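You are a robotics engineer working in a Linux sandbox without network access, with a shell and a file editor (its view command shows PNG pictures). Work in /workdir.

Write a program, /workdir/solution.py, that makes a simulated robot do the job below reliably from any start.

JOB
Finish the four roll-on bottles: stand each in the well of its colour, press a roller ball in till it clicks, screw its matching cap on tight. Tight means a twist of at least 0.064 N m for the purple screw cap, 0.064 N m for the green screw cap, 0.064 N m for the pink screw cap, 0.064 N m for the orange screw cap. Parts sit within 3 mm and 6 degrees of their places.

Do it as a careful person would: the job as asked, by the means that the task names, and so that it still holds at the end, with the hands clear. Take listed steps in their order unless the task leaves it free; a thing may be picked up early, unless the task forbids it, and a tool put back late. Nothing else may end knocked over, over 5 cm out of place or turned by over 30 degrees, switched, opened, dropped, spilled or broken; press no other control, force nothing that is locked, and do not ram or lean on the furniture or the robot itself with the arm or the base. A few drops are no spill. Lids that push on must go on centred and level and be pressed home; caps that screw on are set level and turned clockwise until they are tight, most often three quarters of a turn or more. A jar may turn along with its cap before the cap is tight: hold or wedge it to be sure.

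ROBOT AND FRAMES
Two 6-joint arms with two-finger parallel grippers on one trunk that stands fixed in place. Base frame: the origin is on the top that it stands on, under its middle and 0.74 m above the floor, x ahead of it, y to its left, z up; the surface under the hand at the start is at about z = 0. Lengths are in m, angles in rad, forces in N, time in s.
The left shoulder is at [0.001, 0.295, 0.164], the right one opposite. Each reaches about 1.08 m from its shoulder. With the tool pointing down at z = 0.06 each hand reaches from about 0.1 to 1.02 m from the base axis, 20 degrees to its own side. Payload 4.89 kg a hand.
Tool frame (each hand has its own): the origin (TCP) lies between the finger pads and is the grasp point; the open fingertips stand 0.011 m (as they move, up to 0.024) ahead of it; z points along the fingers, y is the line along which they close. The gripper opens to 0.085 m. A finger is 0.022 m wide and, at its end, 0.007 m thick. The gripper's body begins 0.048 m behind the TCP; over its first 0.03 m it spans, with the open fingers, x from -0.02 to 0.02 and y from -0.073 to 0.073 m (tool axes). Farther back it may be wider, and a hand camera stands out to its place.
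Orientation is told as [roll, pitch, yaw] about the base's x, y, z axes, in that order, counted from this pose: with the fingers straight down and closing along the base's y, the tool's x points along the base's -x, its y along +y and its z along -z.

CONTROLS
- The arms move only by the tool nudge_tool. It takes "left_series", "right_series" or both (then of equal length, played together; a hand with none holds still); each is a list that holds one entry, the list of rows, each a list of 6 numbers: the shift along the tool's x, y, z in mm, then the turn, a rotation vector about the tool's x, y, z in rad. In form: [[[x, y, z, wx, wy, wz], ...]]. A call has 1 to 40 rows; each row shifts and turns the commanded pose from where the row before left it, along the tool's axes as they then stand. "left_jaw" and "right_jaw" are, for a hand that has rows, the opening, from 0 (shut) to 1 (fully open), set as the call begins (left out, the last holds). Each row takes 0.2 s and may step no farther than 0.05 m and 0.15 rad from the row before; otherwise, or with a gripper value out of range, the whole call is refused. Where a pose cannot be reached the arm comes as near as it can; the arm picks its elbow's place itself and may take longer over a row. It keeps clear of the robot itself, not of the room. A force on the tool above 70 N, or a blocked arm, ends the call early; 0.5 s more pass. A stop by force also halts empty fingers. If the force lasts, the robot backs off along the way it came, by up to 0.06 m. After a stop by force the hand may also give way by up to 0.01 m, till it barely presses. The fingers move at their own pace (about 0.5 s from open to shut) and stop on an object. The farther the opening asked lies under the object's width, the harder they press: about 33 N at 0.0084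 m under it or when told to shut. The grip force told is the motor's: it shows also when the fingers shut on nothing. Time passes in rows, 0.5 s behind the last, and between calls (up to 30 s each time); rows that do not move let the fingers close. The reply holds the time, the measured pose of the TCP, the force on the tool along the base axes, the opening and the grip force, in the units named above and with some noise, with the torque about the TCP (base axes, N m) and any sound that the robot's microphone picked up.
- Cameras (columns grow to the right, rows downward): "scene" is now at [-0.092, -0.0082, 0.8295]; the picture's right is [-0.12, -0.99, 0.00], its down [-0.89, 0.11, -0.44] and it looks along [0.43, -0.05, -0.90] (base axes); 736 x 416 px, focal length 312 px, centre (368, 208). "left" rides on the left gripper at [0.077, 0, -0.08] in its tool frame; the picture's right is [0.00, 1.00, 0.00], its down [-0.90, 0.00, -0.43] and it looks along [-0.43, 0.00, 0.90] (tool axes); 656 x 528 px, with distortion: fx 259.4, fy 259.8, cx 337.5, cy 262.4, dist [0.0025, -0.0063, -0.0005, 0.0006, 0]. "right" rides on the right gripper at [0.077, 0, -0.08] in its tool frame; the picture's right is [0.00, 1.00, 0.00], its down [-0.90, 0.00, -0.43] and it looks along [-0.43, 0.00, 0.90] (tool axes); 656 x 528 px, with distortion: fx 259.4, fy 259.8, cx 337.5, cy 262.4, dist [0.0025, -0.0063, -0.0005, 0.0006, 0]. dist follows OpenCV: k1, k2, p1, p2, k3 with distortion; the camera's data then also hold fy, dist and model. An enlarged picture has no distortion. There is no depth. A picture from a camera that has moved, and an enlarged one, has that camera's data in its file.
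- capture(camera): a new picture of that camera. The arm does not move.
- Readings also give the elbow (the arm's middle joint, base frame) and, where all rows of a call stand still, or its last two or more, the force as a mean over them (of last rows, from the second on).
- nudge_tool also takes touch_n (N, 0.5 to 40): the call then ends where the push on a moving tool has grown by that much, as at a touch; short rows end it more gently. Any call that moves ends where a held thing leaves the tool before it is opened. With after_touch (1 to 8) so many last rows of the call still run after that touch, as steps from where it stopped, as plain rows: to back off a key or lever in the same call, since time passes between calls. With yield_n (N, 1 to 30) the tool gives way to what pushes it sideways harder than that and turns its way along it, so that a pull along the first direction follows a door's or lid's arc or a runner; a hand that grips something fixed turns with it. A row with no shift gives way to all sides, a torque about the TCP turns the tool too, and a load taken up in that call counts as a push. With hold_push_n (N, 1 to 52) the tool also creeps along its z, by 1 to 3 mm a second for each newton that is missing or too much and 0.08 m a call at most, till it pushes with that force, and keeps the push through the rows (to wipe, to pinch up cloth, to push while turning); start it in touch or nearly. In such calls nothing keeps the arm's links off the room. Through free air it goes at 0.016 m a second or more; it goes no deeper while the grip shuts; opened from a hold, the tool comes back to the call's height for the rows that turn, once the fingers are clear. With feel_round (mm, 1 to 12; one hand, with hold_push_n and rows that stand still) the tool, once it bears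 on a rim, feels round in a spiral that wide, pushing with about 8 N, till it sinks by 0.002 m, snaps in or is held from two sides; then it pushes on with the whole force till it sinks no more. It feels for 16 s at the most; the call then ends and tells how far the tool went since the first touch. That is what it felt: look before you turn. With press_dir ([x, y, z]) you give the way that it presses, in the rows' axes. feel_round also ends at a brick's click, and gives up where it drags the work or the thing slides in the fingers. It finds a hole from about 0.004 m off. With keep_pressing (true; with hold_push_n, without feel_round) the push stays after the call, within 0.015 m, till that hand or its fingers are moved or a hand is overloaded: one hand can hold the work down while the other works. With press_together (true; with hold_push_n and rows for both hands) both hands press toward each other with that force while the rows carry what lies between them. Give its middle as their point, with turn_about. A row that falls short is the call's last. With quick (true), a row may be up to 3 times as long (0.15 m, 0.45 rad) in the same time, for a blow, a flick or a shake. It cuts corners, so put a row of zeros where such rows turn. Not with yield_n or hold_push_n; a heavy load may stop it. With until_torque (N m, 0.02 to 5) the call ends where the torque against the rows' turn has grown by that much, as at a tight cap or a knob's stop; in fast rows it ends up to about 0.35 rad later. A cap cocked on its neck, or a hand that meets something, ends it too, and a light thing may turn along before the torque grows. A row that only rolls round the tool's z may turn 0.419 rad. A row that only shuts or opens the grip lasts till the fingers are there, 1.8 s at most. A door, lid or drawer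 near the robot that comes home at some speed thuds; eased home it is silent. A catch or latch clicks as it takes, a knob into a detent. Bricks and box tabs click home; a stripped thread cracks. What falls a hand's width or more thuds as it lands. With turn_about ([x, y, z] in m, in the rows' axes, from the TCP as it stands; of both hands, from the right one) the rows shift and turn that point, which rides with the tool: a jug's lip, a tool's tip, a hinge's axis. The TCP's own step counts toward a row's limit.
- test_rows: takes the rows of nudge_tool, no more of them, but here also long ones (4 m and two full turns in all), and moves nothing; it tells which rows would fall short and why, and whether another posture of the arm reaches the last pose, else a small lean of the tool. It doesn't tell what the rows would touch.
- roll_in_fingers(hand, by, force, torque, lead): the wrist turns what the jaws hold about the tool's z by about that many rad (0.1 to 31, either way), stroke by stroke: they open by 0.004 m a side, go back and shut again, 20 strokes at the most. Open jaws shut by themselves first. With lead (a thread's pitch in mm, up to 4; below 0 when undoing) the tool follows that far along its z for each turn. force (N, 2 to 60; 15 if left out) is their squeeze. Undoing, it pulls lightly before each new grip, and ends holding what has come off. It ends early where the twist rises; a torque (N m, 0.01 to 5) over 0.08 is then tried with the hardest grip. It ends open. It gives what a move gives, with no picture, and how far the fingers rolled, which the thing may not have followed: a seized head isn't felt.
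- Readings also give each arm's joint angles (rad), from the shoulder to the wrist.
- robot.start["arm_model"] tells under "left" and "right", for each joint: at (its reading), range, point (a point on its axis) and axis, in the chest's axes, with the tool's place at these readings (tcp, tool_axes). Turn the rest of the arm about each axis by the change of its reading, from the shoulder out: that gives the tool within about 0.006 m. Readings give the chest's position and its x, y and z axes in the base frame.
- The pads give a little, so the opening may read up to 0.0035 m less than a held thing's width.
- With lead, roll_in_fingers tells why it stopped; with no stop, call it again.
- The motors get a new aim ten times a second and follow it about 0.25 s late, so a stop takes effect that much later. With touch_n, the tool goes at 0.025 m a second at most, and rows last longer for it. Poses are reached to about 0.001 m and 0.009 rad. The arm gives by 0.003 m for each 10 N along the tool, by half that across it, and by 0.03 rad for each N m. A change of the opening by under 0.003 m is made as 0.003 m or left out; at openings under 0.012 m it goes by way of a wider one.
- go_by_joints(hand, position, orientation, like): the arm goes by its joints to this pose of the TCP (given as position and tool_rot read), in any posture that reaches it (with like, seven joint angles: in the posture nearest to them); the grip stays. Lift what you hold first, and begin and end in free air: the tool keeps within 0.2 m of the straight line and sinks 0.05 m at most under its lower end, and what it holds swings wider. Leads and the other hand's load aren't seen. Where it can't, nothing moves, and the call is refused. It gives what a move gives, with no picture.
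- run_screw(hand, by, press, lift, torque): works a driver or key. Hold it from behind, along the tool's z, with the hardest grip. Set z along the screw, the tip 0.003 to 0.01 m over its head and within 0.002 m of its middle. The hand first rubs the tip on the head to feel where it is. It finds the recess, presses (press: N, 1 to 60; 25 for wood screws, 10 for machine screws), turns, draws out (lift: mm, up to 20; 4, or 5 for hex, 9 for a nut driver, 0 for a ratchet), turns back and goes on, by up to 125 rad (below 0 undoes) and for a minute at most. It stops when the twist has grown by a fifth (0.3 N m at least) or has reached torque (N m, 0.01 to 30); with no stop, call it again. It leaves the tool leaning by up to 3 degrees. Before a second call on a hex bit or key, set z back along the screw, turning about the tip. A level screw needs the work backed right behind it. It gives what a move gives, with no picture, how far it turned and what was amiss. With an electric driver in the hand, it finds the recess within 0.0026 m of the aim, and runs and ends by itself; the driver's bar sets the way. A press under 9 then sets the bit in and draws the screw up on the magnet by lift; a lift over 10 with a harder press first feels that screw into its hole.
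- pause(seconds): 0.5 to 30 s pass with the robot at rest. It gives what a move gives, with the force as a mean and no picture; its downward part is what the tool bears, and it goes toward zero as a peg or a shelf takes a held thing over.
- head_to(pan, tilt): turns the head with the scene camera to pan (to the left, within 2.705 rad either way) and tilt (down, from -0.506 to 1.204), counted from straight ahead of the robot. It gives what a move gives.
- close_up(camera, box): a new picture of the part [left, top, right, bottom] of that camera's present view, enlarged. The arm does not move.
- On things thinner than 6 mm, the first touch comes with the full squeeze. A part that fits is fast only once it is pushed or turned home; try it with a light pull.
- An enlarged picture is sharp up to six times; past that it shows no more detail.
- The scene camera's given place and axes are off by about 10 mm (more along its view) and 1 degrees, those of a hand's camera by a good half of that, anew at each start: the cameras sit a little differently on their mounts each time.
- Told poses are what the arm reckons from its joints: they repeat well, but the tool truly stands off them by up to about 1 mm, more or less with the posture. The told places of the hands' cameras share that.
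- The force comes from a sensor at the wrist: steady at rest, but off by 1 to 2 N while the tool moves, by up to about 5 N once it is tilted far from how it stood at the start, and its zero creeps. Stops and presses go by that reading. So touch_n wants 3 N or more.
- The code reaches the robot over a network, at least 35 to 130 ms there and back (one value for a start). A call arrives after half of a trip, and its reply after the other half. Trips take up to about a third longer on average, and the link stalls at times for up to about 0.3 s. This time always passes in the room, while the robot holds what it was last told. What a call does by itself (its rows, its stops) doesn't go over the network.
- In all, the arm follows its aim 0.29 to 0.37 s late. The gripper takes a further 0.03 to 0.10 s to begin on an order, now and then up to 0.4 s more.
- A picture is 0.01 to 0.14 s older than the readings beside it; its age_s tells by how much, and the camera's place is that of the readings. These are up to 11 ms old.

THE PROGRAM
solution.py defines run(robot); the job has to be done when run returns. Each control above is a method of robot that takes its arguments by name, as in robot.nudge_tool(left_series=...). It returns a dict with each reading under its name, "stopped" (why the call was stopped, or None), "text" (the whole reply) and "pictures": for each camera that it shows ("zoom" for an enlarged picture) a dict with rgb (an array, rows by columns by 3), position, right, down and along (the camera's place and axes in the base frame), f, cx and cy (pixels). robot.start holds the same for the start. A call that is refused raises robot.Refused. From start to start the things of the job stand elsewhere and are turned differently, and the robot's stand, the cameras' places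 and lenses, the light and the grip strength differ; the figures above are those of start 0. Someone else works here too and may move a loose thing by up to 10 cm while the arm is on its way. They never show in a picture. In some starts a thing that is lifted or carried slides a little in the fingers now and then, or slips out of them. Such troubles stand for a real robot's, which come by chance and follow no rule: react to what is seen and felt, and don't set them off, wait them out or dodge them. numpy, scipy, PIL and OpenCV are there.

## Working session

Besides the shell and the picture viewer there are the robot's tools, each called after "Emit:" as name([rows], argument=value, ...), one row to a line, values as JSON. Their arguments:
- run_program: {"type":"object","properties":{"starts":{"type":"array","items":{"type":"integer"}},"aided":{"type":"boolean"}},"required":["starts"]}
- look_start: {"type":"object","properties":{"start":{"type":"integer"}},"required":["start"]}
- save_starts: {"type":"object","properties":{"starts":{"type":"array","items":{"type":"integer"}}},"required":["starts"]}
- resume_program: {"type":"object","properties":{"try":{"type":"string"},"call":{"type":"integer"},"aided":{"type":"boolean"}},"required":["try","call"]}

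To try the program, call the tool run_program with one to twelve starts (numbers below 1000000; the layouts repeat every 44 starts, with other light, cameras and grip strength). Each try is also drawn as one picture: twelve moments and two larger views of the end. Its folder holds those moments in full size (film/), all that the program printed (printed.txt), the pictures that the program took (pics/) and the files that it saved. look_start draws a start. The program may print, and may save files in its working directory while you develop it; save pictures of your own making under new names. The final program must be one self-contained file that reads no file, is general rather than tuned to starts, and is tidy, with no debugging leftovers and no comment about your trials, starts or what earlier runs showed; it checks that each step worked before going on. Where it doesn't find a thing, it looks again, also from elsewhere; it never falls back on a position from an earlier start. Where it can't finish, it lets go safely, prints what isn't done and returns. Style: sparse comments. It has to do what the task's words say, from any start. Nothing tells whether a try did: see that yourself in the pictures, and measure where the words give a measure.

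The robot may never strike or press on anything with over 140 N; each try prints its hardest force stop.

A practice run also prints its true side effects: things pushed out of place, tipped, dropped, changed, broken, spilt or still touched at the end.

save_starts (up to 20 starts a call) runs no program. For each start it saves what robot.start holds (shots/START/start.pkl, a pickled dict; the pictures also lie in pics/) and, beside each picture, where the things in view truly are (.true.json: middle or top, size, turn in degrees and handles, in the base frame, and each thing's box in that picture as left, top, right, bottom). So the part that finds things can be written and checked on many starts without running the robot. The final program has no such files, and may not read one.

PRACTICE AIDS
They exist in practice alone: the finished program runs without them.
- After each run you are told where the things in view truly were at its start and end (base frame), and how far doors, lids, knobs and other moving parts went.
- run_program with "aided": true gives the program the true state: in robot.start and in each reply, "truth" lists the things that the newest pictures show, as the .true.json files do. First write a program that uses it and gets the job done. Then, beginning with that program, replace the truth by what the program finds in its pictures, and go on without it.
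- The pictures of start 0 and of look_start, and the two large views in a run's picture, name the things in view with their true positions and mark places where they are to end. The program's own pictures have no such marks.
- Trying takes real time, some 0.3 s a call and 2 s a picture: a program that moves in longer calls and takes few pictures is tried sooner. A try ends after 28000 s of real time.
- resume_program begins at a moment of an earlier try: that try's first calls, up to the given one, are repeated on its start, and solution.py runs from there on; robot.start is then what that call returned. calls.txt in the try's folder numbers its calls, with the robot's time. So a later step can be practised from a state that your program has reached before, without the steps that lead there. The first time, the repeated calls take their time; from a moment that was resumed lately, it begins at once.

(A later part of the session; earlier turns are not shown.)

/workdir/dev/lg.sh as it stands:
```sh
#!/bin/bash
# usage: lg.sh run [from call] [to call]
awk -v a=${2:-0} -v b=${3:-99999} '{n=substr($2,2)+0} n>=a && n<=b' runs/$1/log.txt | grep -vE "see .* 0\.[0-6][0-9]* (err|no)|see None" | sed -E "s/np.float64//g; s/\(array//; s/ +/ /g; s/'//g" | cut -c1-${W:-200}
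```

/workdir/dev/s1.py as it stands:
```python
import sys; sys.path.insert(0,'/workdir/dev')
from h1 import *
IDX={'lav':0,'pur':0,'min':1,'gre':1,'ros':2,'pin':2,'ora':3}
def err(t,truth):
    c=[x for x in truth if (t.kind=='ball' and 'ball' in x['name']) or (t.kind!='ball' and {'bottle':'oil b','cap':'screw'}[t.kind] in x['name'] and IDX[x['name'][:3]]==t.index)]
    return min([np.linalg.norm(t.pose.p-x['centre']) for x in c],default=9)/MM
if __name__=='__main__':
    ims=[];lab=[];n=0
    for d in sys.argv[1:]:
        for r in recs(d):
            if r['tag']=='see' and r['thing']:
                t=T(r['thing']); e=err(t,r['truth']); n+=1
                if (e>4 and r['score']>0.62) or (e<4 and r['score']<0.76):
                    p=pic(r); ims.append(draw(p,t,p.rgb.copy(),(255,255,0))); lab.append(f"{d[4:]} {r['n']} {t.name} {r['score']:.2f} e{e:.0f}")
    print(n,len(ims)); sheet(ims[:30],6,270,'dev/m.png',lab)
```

```bash
cd /workdir && W=170 dev/lg.sh 023_start0 130 260 | grep -v "seated\|bring_home\|empty_h" | sed -E 's/\[stopped in row ([0-9]+).*/STOP \1/'
```

```text
 140.7 #130 l 11 {touch_n: 7} [ 423.7 -173.7 54.6] F [-0.8, 0.9, 0.2] Tz 0.01 w 0.03 []
 143.4 #132 press_ball left
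 143.4 #133 DROP roller ball [168.4 89.4 114.6]
 145.7 #135 PRINT roller ball: test drop
 147.1 #136 search [(ball, 0)]
 152.9 #140 view right True [168.4 89.4 0. ]
 152.9 #142 see (roller ball, upright) 0.9 err [-0.2 0.3 0. ] tilt 0
 152.9 #142 plan roller ball upright seat right cost 1.3 down -1.0 cpu 0.0
 155.5 #146 see (roller ball, upright) 0.92 err [0.3 0.3 0. ] tilt 0
 155.5 #146 plan roller ball upright seat right cost -0.5 down -1.0 cpu 0.0
 160.2 #149 r 11 {touch_n: 7} [ 425.1 -172.6 54.8] F [-0.4, -1.1, -1.0] Tz -0.01 w 0.0304 []
 162.8 #151 press_ball right
 169.8 #155 r 19 {touch_n: 6} [273.5 48.2 123.1] F [-0.9, 0.4, 0.9] Tz -0.01 w 0.014 STOP 18
 169.8 #155 lowered to 1.3
 171.9 #156 r 7 {} [273.8 48.5 121.9] F [-3.3, -1.1, 19.1] Tz -0.02 w 0.014 [heard: snap]
 175.9 #159 plan roller ball upright seat right cost 1.4 down -1.0 cpu 0.0
 178.6 #164 see (roller ball, upright) 0.91 err [-0.1 -0. 0. ] tilt 0
 178.6 #164 plan roller ball upright seat right cost -0.7 down -1.0 cpu 0.0
 183.9 #167 r 11 {touch_n: 7} [ 436.3 -215.5 55.8] F [-0.3, -0.3, -0.4] Tz -0.02 w 0.0304 []
 186.6 #169 press_ball right
 188.0 #171 DROP roller ball [126.8 76.4 160.7]
 189.2 #172 r 1 {right_jaw: 0.23529411764705882} [ 400.6 -136.8 160.7] F [-0.8, -0.7, -0.8] Tz -0.02 w 0.0196 [heard: thud]
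 190.3 #173 PRINT roller ball: test drop
 191.7 #174 search [(ball, 1)]
 194.9 #176 view right True [127.2 76.4 0. ]
 194.9 #178 see (roller ball, upright) 0.91 err [-0.4 0. 0. ] tilt 0
 194.9 #178 plan roller ball upright seat right cost 1.0 down -1.0 cpu 0.0
 198.3 #182 see (roller ball, upright) 0.92 err [ 0.1 -0.1 -0. ] tilt 0
 198.3 #182 plan roller ball upright seat right cost -1.0 down -1.0 cpu 0.0
 203.0 #185 r 11 {touch_n: 7} [ 401.4 -137.2 47.5] F [-1.0, 0.7, -0.8] Tz 0.0 w 0.0304 []
 205.6 #187 press_ball right
 212.2 #191 r 19 {touch_n: 6} [288.4 -6.1 123. ] F [-1.5, -0.7, 0.2] Tz 0.01 w 0.014 STOP 17
 212.2 #191 lowered to 1.5
 214.3 #192 r 7 {} [288.5 -6. 122.5] F [-5.4, -2.1, 22.5] Tz 0.0 w 0.014 []
 215.9 #193 r 4 {} [288.4 -5.9 121.4] F [-6.1, -2.6, 27.0] Tz 0.01 w 0.014 [heard: snap]
 220.1 #196 plan roller ball upright seat right cost 1.4 down -1.0 cpu 0.0
 223.1 #200 see (roller ball, upright) 0.89 err [0.2 0.5 0. ] tilt 0
 223.1 #200 plan roller ball upright seat right cost -0.7 down -1.0 cpu 0.0
 228.0 #203 r 12 {touch_n: 7} [ 447.2 -259.3 56.1] F [-1.2, -0.9, -0.8] Tz -0.01 w 0.0296 []
 230.7 #205 press_ball right
 233.7 #207 DROP roller ball [ 28.7 0.2 172.6]
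 240.4 #211 r 10 {touch_n: 7} [301.6 -61.4 123.8] F [-0.6, 0.2, -0.7] Tz -0.02 w 0.0268 []
 241.5 #212 lowered to 1.6
 243.6 #213 r 7 {} [302.1 -60.2 122.6] F [-4.5, -3.0, 19.7] Tz 0.0 w 0.0152 []
 245.2 #214 r 4 {} [302. -60.2 122.4] F [-4.2, -3.7, 27.0] Tz -0.03 w 0.0152 []
 246.7 #215 r 4 {} [301.9 -60.1 118.9] F [-2.5, -2.5, 27.7] Tz 0.0 w 0.0152 []
 248.2 #216 r 4 {} [302.5 -60.1 118.2] F [-4.1, -2.2, 34.5] Tz -0.01 w 0.0152 []
 251.5 #218 PRINT roller ball: it did not click
 251.5 #218 put_down right shift
 258.7 #221 r 19 {touch_n: 4} [ 333.8 -239.9 41.4] F [-0.2, 0.2, -0.3] Tz -0.01 w 0.0152 STOP 19
 261.4 #223 plan roller ball upright seat right cost -1.0 down -1.0 cpu 0.0
 263.1 #227 see (roller ball, upright) 0.91 err [-0.4 -0.2 -0. ] tilt 0
 263.1 #227 plan roller ball upright seat right cost -1.1 down -1.0 cpu 0.0
 267.9 #230 r 12 {touch_n: 7} [ 334.6 -240.8 48.1] F [-0.5, 0.6, -0.5] Tz 0.0 w 0.0312 []
 270.8 #232 press_ball right
 277.3 #236 r 19 {touch_n: 6} [302.5 -60.4 123.8] F [-0.8, -0.9, 0.3] Tz 0.0 w 0.014 STOP 18
 277.3 #236 lowered to 1.7
 279.5 #237 r 7 {} [302.7 -59.7 122.1] F [-4.2, -2.9, 17.8] Tz -0.01 w 0.014 [heard: snap]
 283.5 #240 plan roller ball upright seat right cost 1.4 down -1.0 cpu 0.0
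 286.2 #245 see (roller ball, upright) 0.9 err [0. 0.1 0. ] tilt 0
 286.2 #245 plan roller ball upright seat right cost -0.6 down -1.0 cpu 0.0
 291.6 #248 r 12 {touch_n: 7} [ 458.9 -303.1 55. ] F [-0.7, -0.5, -0.5] Tz 0.01 w 0.0296 []
 294.3 #250 press_ball right
 296.1 #252 DROP roller ball [150.3 43.3 165.4]
 297.2 #253 r 1 {right_jaw: 0.23529411764705882} [ 374.8 -168. 165.4] F [-0.9, -1.2, -0.8] Tz 0.0 w 0.0204 [heard: thud]
 298.4 #254 PRINT roller ball: test drop
 299.7 #255 search [(ball, 3)]
 303.2 #257 view right True [150.1 43.3 0. ]
 303.2 #260 see (roller ball, lying) 0.74 err [ 0.9 -0.3 0. ] tilt 95
 303.2 #260 PRINT roller ball: neither hand can get at it
 303.2 #260 PRINT roller ball: neither hand can get at it
 303.2 #260 PRINT Not done: the purple bottle does not have its cap on tight.
 303.2 #260 PRINT Not done: the green bottle does not have its cap on tight.
 303.2 #260 PRINT Not done: the pink bottle does not have its cap on tight.
 303.2 #260 PRINT Not done: the orange bottle does not have its roller ball clicked in.
 303.2 #260 PRINT Not done: the orange bottle does not have its cap on tight.
 303.2 #260 END real 700
```

```bash
cd /workdir && W=150 dev/lg.sh 023_start2 138 345 | grep -v "seated\|bring_home\|empty_h\|plan .* cost -" | sed -E 's/\[stopped in row ([0-9]+).*/STOP \1/'
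```

```text
 170.3 #139 press_ball left
 170.3 #140 DROP roller ball [166.7 89.9 114.6]
 172.7 #142 PRINT roller ball: test drop
 174.4 #143 search [(ball, 0)]
 180.4 #147 view right True [166.1 89.9 0. ]
 180.4 #153 see (roller ball, upright) 0.91 err [ 2.3 -0.9 -4. ] tilt 23
 180.4 #153 plan roller ball upright seat right cost 1.4 down -1.0 cpu 0.0
 193.6 #160 r 11 {touch_n: 7} [ 255.6 -114. 54.1] F [0.0, 0.8, 0.7] Tz 0.01 w 0.0299 []
 196.3 #162 press_ball right
 206.0 #166 r 19 {touch_n: 6} [215.1 151.7 122.6] F [-0.1, 0.1, 2.5] Tz 0.03 w 0.0157 STOP 18
 206.0 #166 lowered to 0.9
 208.2 #167 r 7 {} [216.1 152.5 122. ] F [0.4, -1.3, 19.5] Tz 0.01 w 0.0157 []
 209.7 #168 r 4 {} [216.6 153.6 119.9] F [0.7, 1.0, 21.5] Tz 0.02 w 0.0157 []
 211.3 #169 r 4 {} [216.7 154.8 118. ] F [0.5, 1.6, 24.5] Tz 0.02 w 0.0157 []
 212.8 #170 r 4 {} [216.8 154.8 117.9] F [0.0, 1.4, 31.6] Tz 0.01 w 0.0157 []
 216.1 #172 PRINT roller ball: it did not click
 216.1 #172 put_down right shift
 224.2 #177 r 19 {touch_n: 4} [257.3 271.9 39.6] F [-0.5, 0.1, 1.3] Tz 0.01 w 0.0157 []
 230.0 #181 view right True [ 0. -28. 48.]
 232.7 #184 view right True [ 0. -28. 48.]
 236.8 #189 view right True [ 0. -28. 48.]
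 239.4 #192 view right True [ 0. -28. 48.]
 239.4 #193 calibrate 4 [196.4 69.9 0. ] -102.4 [-0.4 -0. -0.4] [ 0.1 0. -0. ] 1.0
 242.7 #196 view right True [-84. -0. 59.5]
 242.7 #197 plan roller ball upright seat right cost 1.2 down -1.0 cpu 0.0
 246.3 #207 see (roller ball, lying) 0.7 err [-1.3 0.9 -0. ] tilt 95
 246.3 #207 PRINT roller ball: it is no longer where it was
 246.3 #207 plan roller ball lying tip left cost 3.2 down -0.5 cpu 0.0
 261.6 #213 see (roller ball, lying) 0.7 err [-0.6 -0.2 -0. ] tilt 95
 266.4 #216 l 11 {touch_n: 7} [266.4 294.4 37.5] F [-0.9, 0.0, -1.6] Tz 0.19 w 0.0304 []
 269.3 #218 put_down left tip
 277.8 #221 l 19 {touch_n: 4} [269.8 312.4 41.9] F [-0.4, 2.1, 1.1] Tz 0.03 w 0.0136 STOP 18
 280.5 #223 plan roller ball upright seat right cost 1.5 down -1.0 cpu 0.0
 289.8 #229 see (roller ball, upright) 0.89 err [-0.8 -0.8 -0. ] tilt 0
 294.5 #232 r 11 {touch_n: 7} [269.8 328.1 48.1] F [-0.2, 0.5, 0.6] Tz 0.01 w 0.0287 []
 297.2 #234 press_ball right
 303.6 #238 r 19 {touch_n: 6} [215.2 152.7 123.7] F [-0.6, 0.2, 2.2] Tz 0.02 w 0.0139 STOP 18
 303.6 #238 lowered to 1.6
 305.8 #239 r 7 {} [215.6 153.1 123.2] F [-2.5, -4.1, 22.0] Tz 0.01 w 0.0139 []
 307.3 #240 r 4 {} [216. 153. 121.5] F [-3.3, -4.2, 26.0] Tz 0.02 w 0.0139 [heard: snap]
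 311.6 #243 plan roller ball upright seat left cost 1.7 down -1.0 cpu 0.0
 324.9 #249 see (roller ball, upright) 0.87 err [ 0.1 1.1 -0. ] tilt 0
 329.6 #252 l 11 {touch_n: 7} [ 239.5 -156. 55.4] F [-0.1, 0.4, 0.3] Tz 0.0 w 0.0296 []
 332.5 #254 press_ball left
 334.2 #256 DROP roller ball [100.7 66.8 182.3]
 335.4 #257 l 1 {left_jaw: 0.23529411764705882} [240. -43. 182.1] F [-0.2, 0.3, -0.4] Tz 0.01 w 0.0203 [heard: thud]
 336.5 #258 PRINT roller ball: test drop
 337.9 #259 search [(ball, 1)]
 345.8 #263 view right True [100.9 66.7 0. ]
 345.8 #267 see (roller ball, upright) 0.75 err [ 1. -0.4 0. ] tilt 0
 345.8 #267 plan roller ball upright seat right cost 0.8 down -1.0 cpu 0.0
 350.5 #271 see (roller ball, upright) 0.92 err [-0.7 -0.2 -0. ] tilt 0
 355.5 #274 r 12 {touch_n: 7} [239.6 -44. 47.9] F [-0.3, 0.6, 0.6] Tz 0.02 w 0.0304 []
 358.4 #276 press_ball right
 365.1 #280 r 19 {touch_n: 6} [202.7 97.4 123.1] F [0.1, 0.4, 1.5] Tz 0.02 w 0.0139 STOP 18
 365.1 #280 lowered to 1.2
 367.2 #281 r 7 {} [203.3 97.9 121.8] F [-2.0, -0.5, 20.4] Tz 0.04 w 0.0139 [heard: snap]
 371.3 #284 plan roller ball upright seat left cost 2.5 down -1.0 cpu 0.0
 381.1 #290 see (roller ball, upright) 0.9 err [-0.5 -0.8 0. ] tilt 0
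 385.9 #293 l 11 {touch_n: 7} [ 229.9 -202.1 55.6] F [-0.4, 0.4, -0.2] Tz 0.02 w 0.0304 []
 388.6 #295 press_ball left
 390.8 #297 DROP roller ball [ 28.4 -0.1 171.8]
 397.0 #301 l 10 {touch_n: 7} [190.4 42. 123.5] F [0.3, 0.6, 0.0] Tz 0.03 w 0.0267 []
 398.2 #302 lowered to 0.7
 400.3 #303 l 7 {} [190.5 41.6 118.4] F [0.4, 1.8, 11.0] Tz 0.02 w 0.0157 []
 401.9 #304 l 4 {} [190.9 41.6 118.3] F [-0.9, 2.2, 21.7] Tz 0.02 w 0.0157 []
 403.4 #305 l 4 {} [190.9 41. 118.2] F [-1.2, 3.9, 29.7] Tz 0.01 w 0.0157 []
 404.9 #306 l 4 {} [191.1 40.8 118. ] F [-2.5, 5.0, 37.4] Tz 0.0 w 0.0157 []
 408.2 #308 PRINT roller ball: it did not click
 408.2 #308 put_down left shift
 415.6 #311 l 20 {touch_n: 4} [337.8 223.3 40.5] F [0.5, 0.9, -0.2] Tz 0.02 w 0.0157 []
 419.5 #317 see (roller ball, lying) 0.73 err [-0.6 -0.2 -0. ] tilt 95
 419.5 #318 see (roller ball, lying) 0.73 err [-0.6 -0.1 -0. ] tilt 95
 419.5 #320 see (roller ball, lying) 0.73 err [-0.6 -0.1 -0. ] tilt 95
 419.5 #320 PRINT roller ball: it is no longer where it was
 419.5 #320 plan roller ball lying shift left cost 0.6 down -1.0 cpu 0.1
 422.6 #324 see (roller ball, lying) 0.72 err [-0.8 -0.4 -0. ] tilt 95
 427.4 #327 l 11 {touch_n: 7} [322.6 213.1 41.6] F [-0.3, 0.6, -0.6] Tz 0.03 w 0.0293 []
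 430.1 #329 put_down left shift
 437.3 #332 l 19 {touch_n: 4} [351.1 277.5 41.9] F [0.1, 0.9, 0.5] Tz 0.02 w 0.0151 STOP 18
 442.4 #335 plan roller ball lying tip left cost 2.4 down -0.59 cpu 0.0
 448.5 #339 see (roller ball, lying) 0.79 err [-0.6 0.8 -0. ] tilt 95
 448.5 #339 plan roller ball lying tip left cost 0.3 down -0.59 cpu 0.0
 453.2 #342 l 11 {touch_n: 7} [350.9 265.1 37.1] F [-1.0, 1.5, 0.3] Tz 0.02 w 0.0304 []
 456.2 #344 put_down left tip
```

```bash
cd /workdir && W=150 dev/lg.sh 023_start9 122 300 | grep -v "seated\|bring_home\|empty_h\|plan .* cost -\|touch_n: [46]\| [4-7] {}" | sed -E 's/\[stopped in row ([0-9]+).*/STOP \1/'; W=150 dev/lg.sh 023_start9 448 480 | head -20;  W=150 dev/lg.sh 023_start3 196 225 | grep -v "seated\|bring_home\|empty_h"| sed -E 's/\[stopped in row ([0-9]+).*/STOP \1/'
```

```text
 131.3 #122 DROP roller ball [167.7 89.7 114.7]
 133.6 #124 PRINT roller ball: test drop
 134.8 #125 search [(ball, 0)]
 140.3 #129 view right True [166.9 89.6 0. ]
 140.3 #133 see (roller ball, lying) 0.86 err [-0.7 0.5 0. ] tilt 95
 140.3 #134 plan roller ball lying shift right cost 1.0 down -1.0 cpu 0.1
 145.2 #138 see (roller ball, lying) 0.81 err [-0.1 0.7 -0. ] tilt 95
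 150.0 #141 r 12 {touch_n: 7} [ 345.4 -185.7 40.9] F [-0.2, -0.2, 0.4] Tz 0.0 w 0.0305 []
 152.6 #143 put_down right shift
 164.6 #149 plan roller ball lying tip right cost 2.1 down -0.58 cpu 0.1
 170.8 #155 see (roller ball, lying) 0.8 err [-0. -1. -0.] tilt 95
 176.4 #158 r 11 {touch_n: 7} [ 257. -200.2 36.3] F [0.4, -0.1, 0.0] Tz 0.06 w 0.0305 []
 179.2 #160 put_down right tip
 190.6 #165 plan roller ball upright seat right cost 0.8 down -1.0 cpu 0.0
 194.0 #169 see (roller ball, upright) 0.91 err [ 0.8 0.6 -0. ] tilt 0
 198.6 #172 r 11 {touch_n: 7} [ 302.1 -247.3 48.1] F [-0.2, -0.4, 0.2] Tz -0.01 w 0.0297 []
 201.1 #174 press_ball right
 208.2 #178 lowered to 1.2
 214.2 #182 plan roller ball upright seat right cost 1.2 down -1.0 cpu 0.0
 216.8 #186 see (roller ball, upright) 0.89 err [0.5 0.2 0. ] tilt 0
 221.5 #189 r 12 {touch_n: 7} [ 410.1 -198.6 55.2] F [-0.1, -0.2, 0.8] Tz 0.0 w 0.0305 []
 224.2 #191 press_ball right
 225.6 #193 DROP roller ball [126.5 77.2 162.9]
 227.7 #195 PRINT roller ball: test drop
 229.0 #196 search [(ball, 1)]
 232.2 #198 view right True [127. 77.3 0. ]
 232.2 #202 see (roller ball, lying) 0.91 err [-0. -0.1 0. ] tilt 95
 232.2 #203 plan roller ball lying shift right cost 2.4 down -1.0 cpu 0.2
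 236.7 #207 see (roller ball, lying) 0.82 err [ 0.7 0. -0. ] tilt 95
 236.7 #207 plan roller ball lying shift right cost 0.4 down -1.0 cpu 0.1
 241.3 #210 r 11 {touch_n: 7} [ 258.6 -120.5 41.5] F [-0.2, 0.0, 0.2] Tz -0.01 w 0.0208 []
 244.0 #212 put_down right shift
 255.6 #218 plan roller ball lying tip right cost 1.8 down -0.59 cpu 0.0
 259.0 #224 PRINT roller ball: it is no longer where it was
 259.0 #224 search [(ball, 1)]
 263.2 #226 view right True [210. -14.3 0. ]
 263.2 #232 see (roller ball, lying) 0.71 err [-0. -0.5 0. ] tilt 95
 263.2 #232 plan roller ball lying tip right cost 2.5 down -0.59 cpu 0.0
 271.6 #236 see (roller ball, lying) 0.8 err [ 0.3 0.1 -0. ] tilt 95
 271.6 #236 plan roller ball lying tip right cost 0.2 down -0.59 cpu 0.1
 276.1 #239 r 11 {touch_n: 7} [ 291.6 -176. 36.7] F [-0.3, 0.6, 0.7] Tz -0.01 w 0.0305 []
 278.6 #241 put_down right tip
 295.1 #247 plan roller ball upright seat right cost 0.7 down -1.0 cpu 0.0
 299.1 #252 see (roller ball, upright) 0.91 err [-0.2 0.3 -0. ] tilt 0
 304.4 #255 r 12 {touch_n: 7} [ 306.4 -188.8 48.1] F [-0.4, -0.4, 0.6] Tz 0.0 w 0.0297 []
 306.9 #257 press_ball right
 313.5 #261 lowered to 2.5
 321.1 #266 plan roller ball upright seat right cost 1.3 down -1.0 cpu 0.0
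 323.5 #270 see (roller ball, upright) 0.88 err [-0.3 0. 0. ] tilt 0
 328.2 #273 r 12 {touch_n: 7} [ 406.8 -244.1 55. ] F [0.2, 0.1, 0.3] Tz 0.0 w 0.0297 []
 330.7 #275 press_ball right
 332.9 #277 DROP roller ball [ 28. -1. 172.3]
 338.8 #281 r 10 {touch_n: 7} [334.8 -7.8 123. ] F [-0.2, 0.1, 0.7] Tz 0.0 w 0.0267 []
 342.4 #284 PRINT roller ball: the fingers did not close round it
 342.4 #284 search [(ball, 2)]
 345.6 #286 view right True [28. -1. 0.]
 348.1 #289 view right True [28. -1. 0.]
 354.7 #297 view left True [ -0. 100. 0.]
 500.4 #448 press_ball right
 502.2 #450 DROP roller ball [150.7 44. 168.2]
 503.3 #451 r 1 {right_jaw: 0.23529411764705882} [ 369.3 -133.5 168.1] F [-0.2, 0.3, 0.1] Tz -0.01 w 0.0205 [heard: thud]
 504.3 #452 PRINT roller ball: test drop
 504.3 #452 empty_hands
 505.6 #453 search [(ball, 3)]
 508.8 #455 view right True [150.9 44.1 0. ]
 508.8 #460 see (roller ball, upright) 0.92 err [-0.5 0.6 0. ] tilt 0
 508.8 #460 plan roller ball upright seat right cost 0.8 down -1.0 cpu 0.0
 513.4 #464 see (roller ball, upright) 0.93 err [ 0.1 0.5 -0. ] tilt 0
 513.4 #464 plan roller ball upright seat right cost -1.1 down -1.0 cpu 0.0
 518.1 #467 r 12 {touch_n: 7} [ 369.5 -133.6 48.2] F [-0.3, 0.0, 0.6] Tz 0.0 w 0.0305 []
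 520.6 #469 press_ball right
 522.2 #472 seated orange bottle [ 0. -0.3 0. ] 0.6 0.92 err [ 0.3 1.1 -0.5] tilt 0
 526.5 #473 r 19 {touch_n: 6} [331.1 -63.4 123.7] F [-0.4, -0.2, 1.4] Tz 0.0 w 0.014 [stopped in row 18 (right hand): the force on the tool changed by
 526.5 #473 lowered to 1.5
 528.6 #474 r 7 {} [331.9 -63.2 123.1] F [-2.6, -1.7, 22.7] Tz 0.0 w 0.014 []
 530.0 #475 r 4 {} [331.6 -63.1 121.1] F [-2.9, -1.5, 25.3] Tz 0.01 w 0.014 [heard: snap]
 534.1 #478 bring_home (ball, 2)
 534.1 #478 search [(ball, 2)]
 218.5 #197 press_ball right
 221.7 #199 DROP roller ball [ 28. -1.4 172.3]
 227.6 #203 r 10 {touch_n: 7} [ 291. -127.7 122.7] F [-0.4, 0.3, 0.6] Tz 0.01 w 0.0267 []
 231.2 #206 PRINT roller ball: the fingers did not close round it
 231.2 #206 search [(ball, 2)]
 232.5 #208 view right True [28.1 -0.9 0. ]
 232.5 #211 see (roller ball, lying) 0.87 err [0.2 0.7 0. ] tilt 95
 232.5 #212 plan roller ball lying shift right cost 1.0 down -1.0 cpu 0.1
 236.3 #216 see (roller ball, lying) 0.83 err [ 0.2 0.5 -0. ] tilt 95
 236.3 #216 plan roller ball lying shift right cost -0.8 down -1.0 cpu 0.1
 240.9 #219 r 11 {touch_n: 7} [ 196.6 -136. 41.5] F [-0.1, 0.6, -0.4] Tz 0.02 w 0.0299 []
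 243.4 #221 put_down right shift
 250.6 #224 r 19 {touch_n: 4} [249.6 121.7 41.6] F [-0.3, 0.2, 0.6] Tz 0.02 w 0.0151 STOP 18
```

View /workdir/runs/023_start9/film.png

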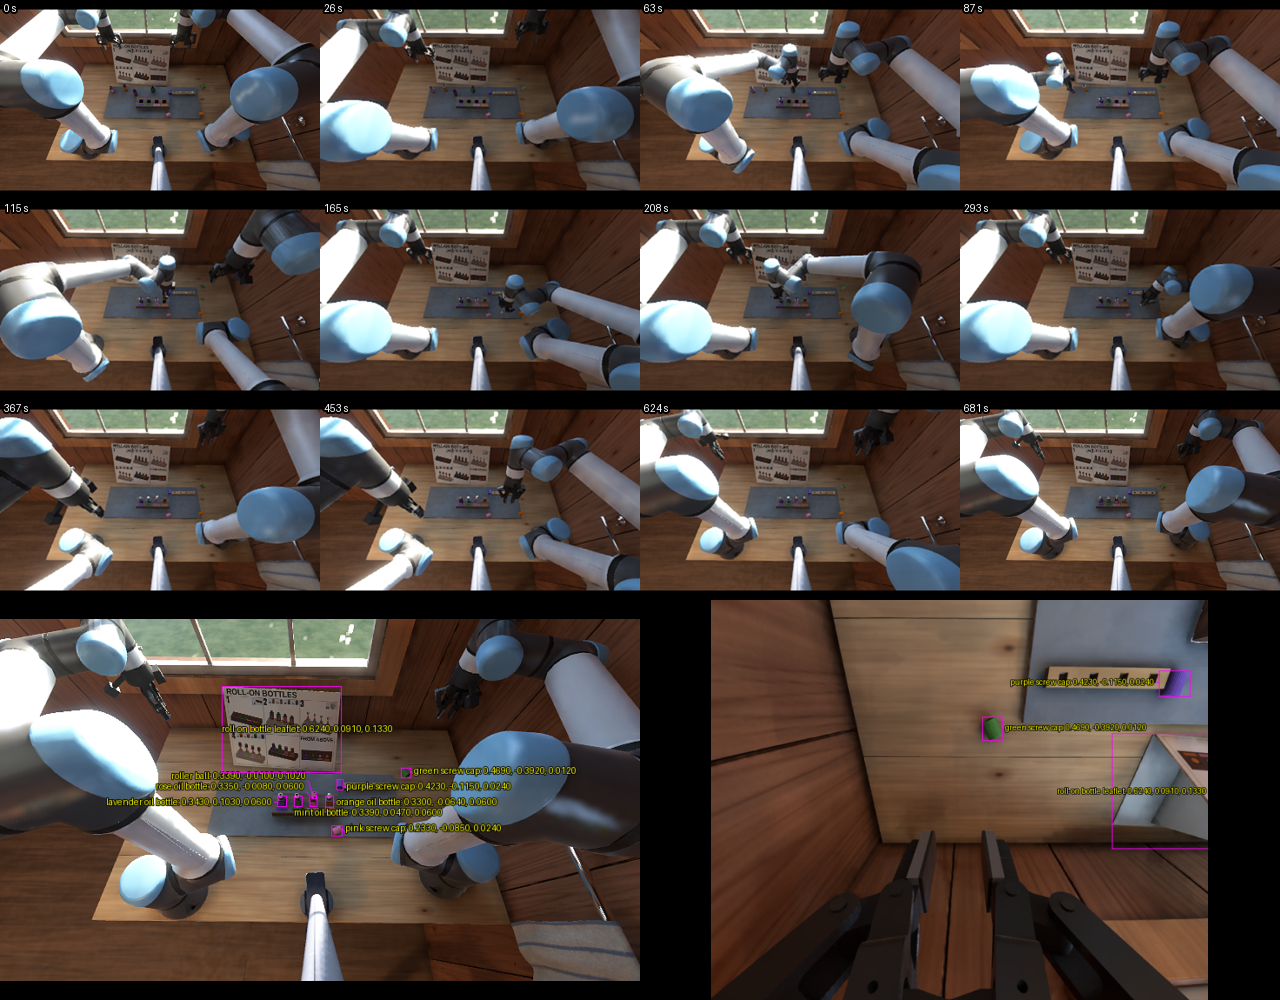

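```bash
cd /workdir && python3 dev/s4.py 023_start2:207,317 023_start0:260 023_start9:232 >/dev/null
```

```text
(no output)
```

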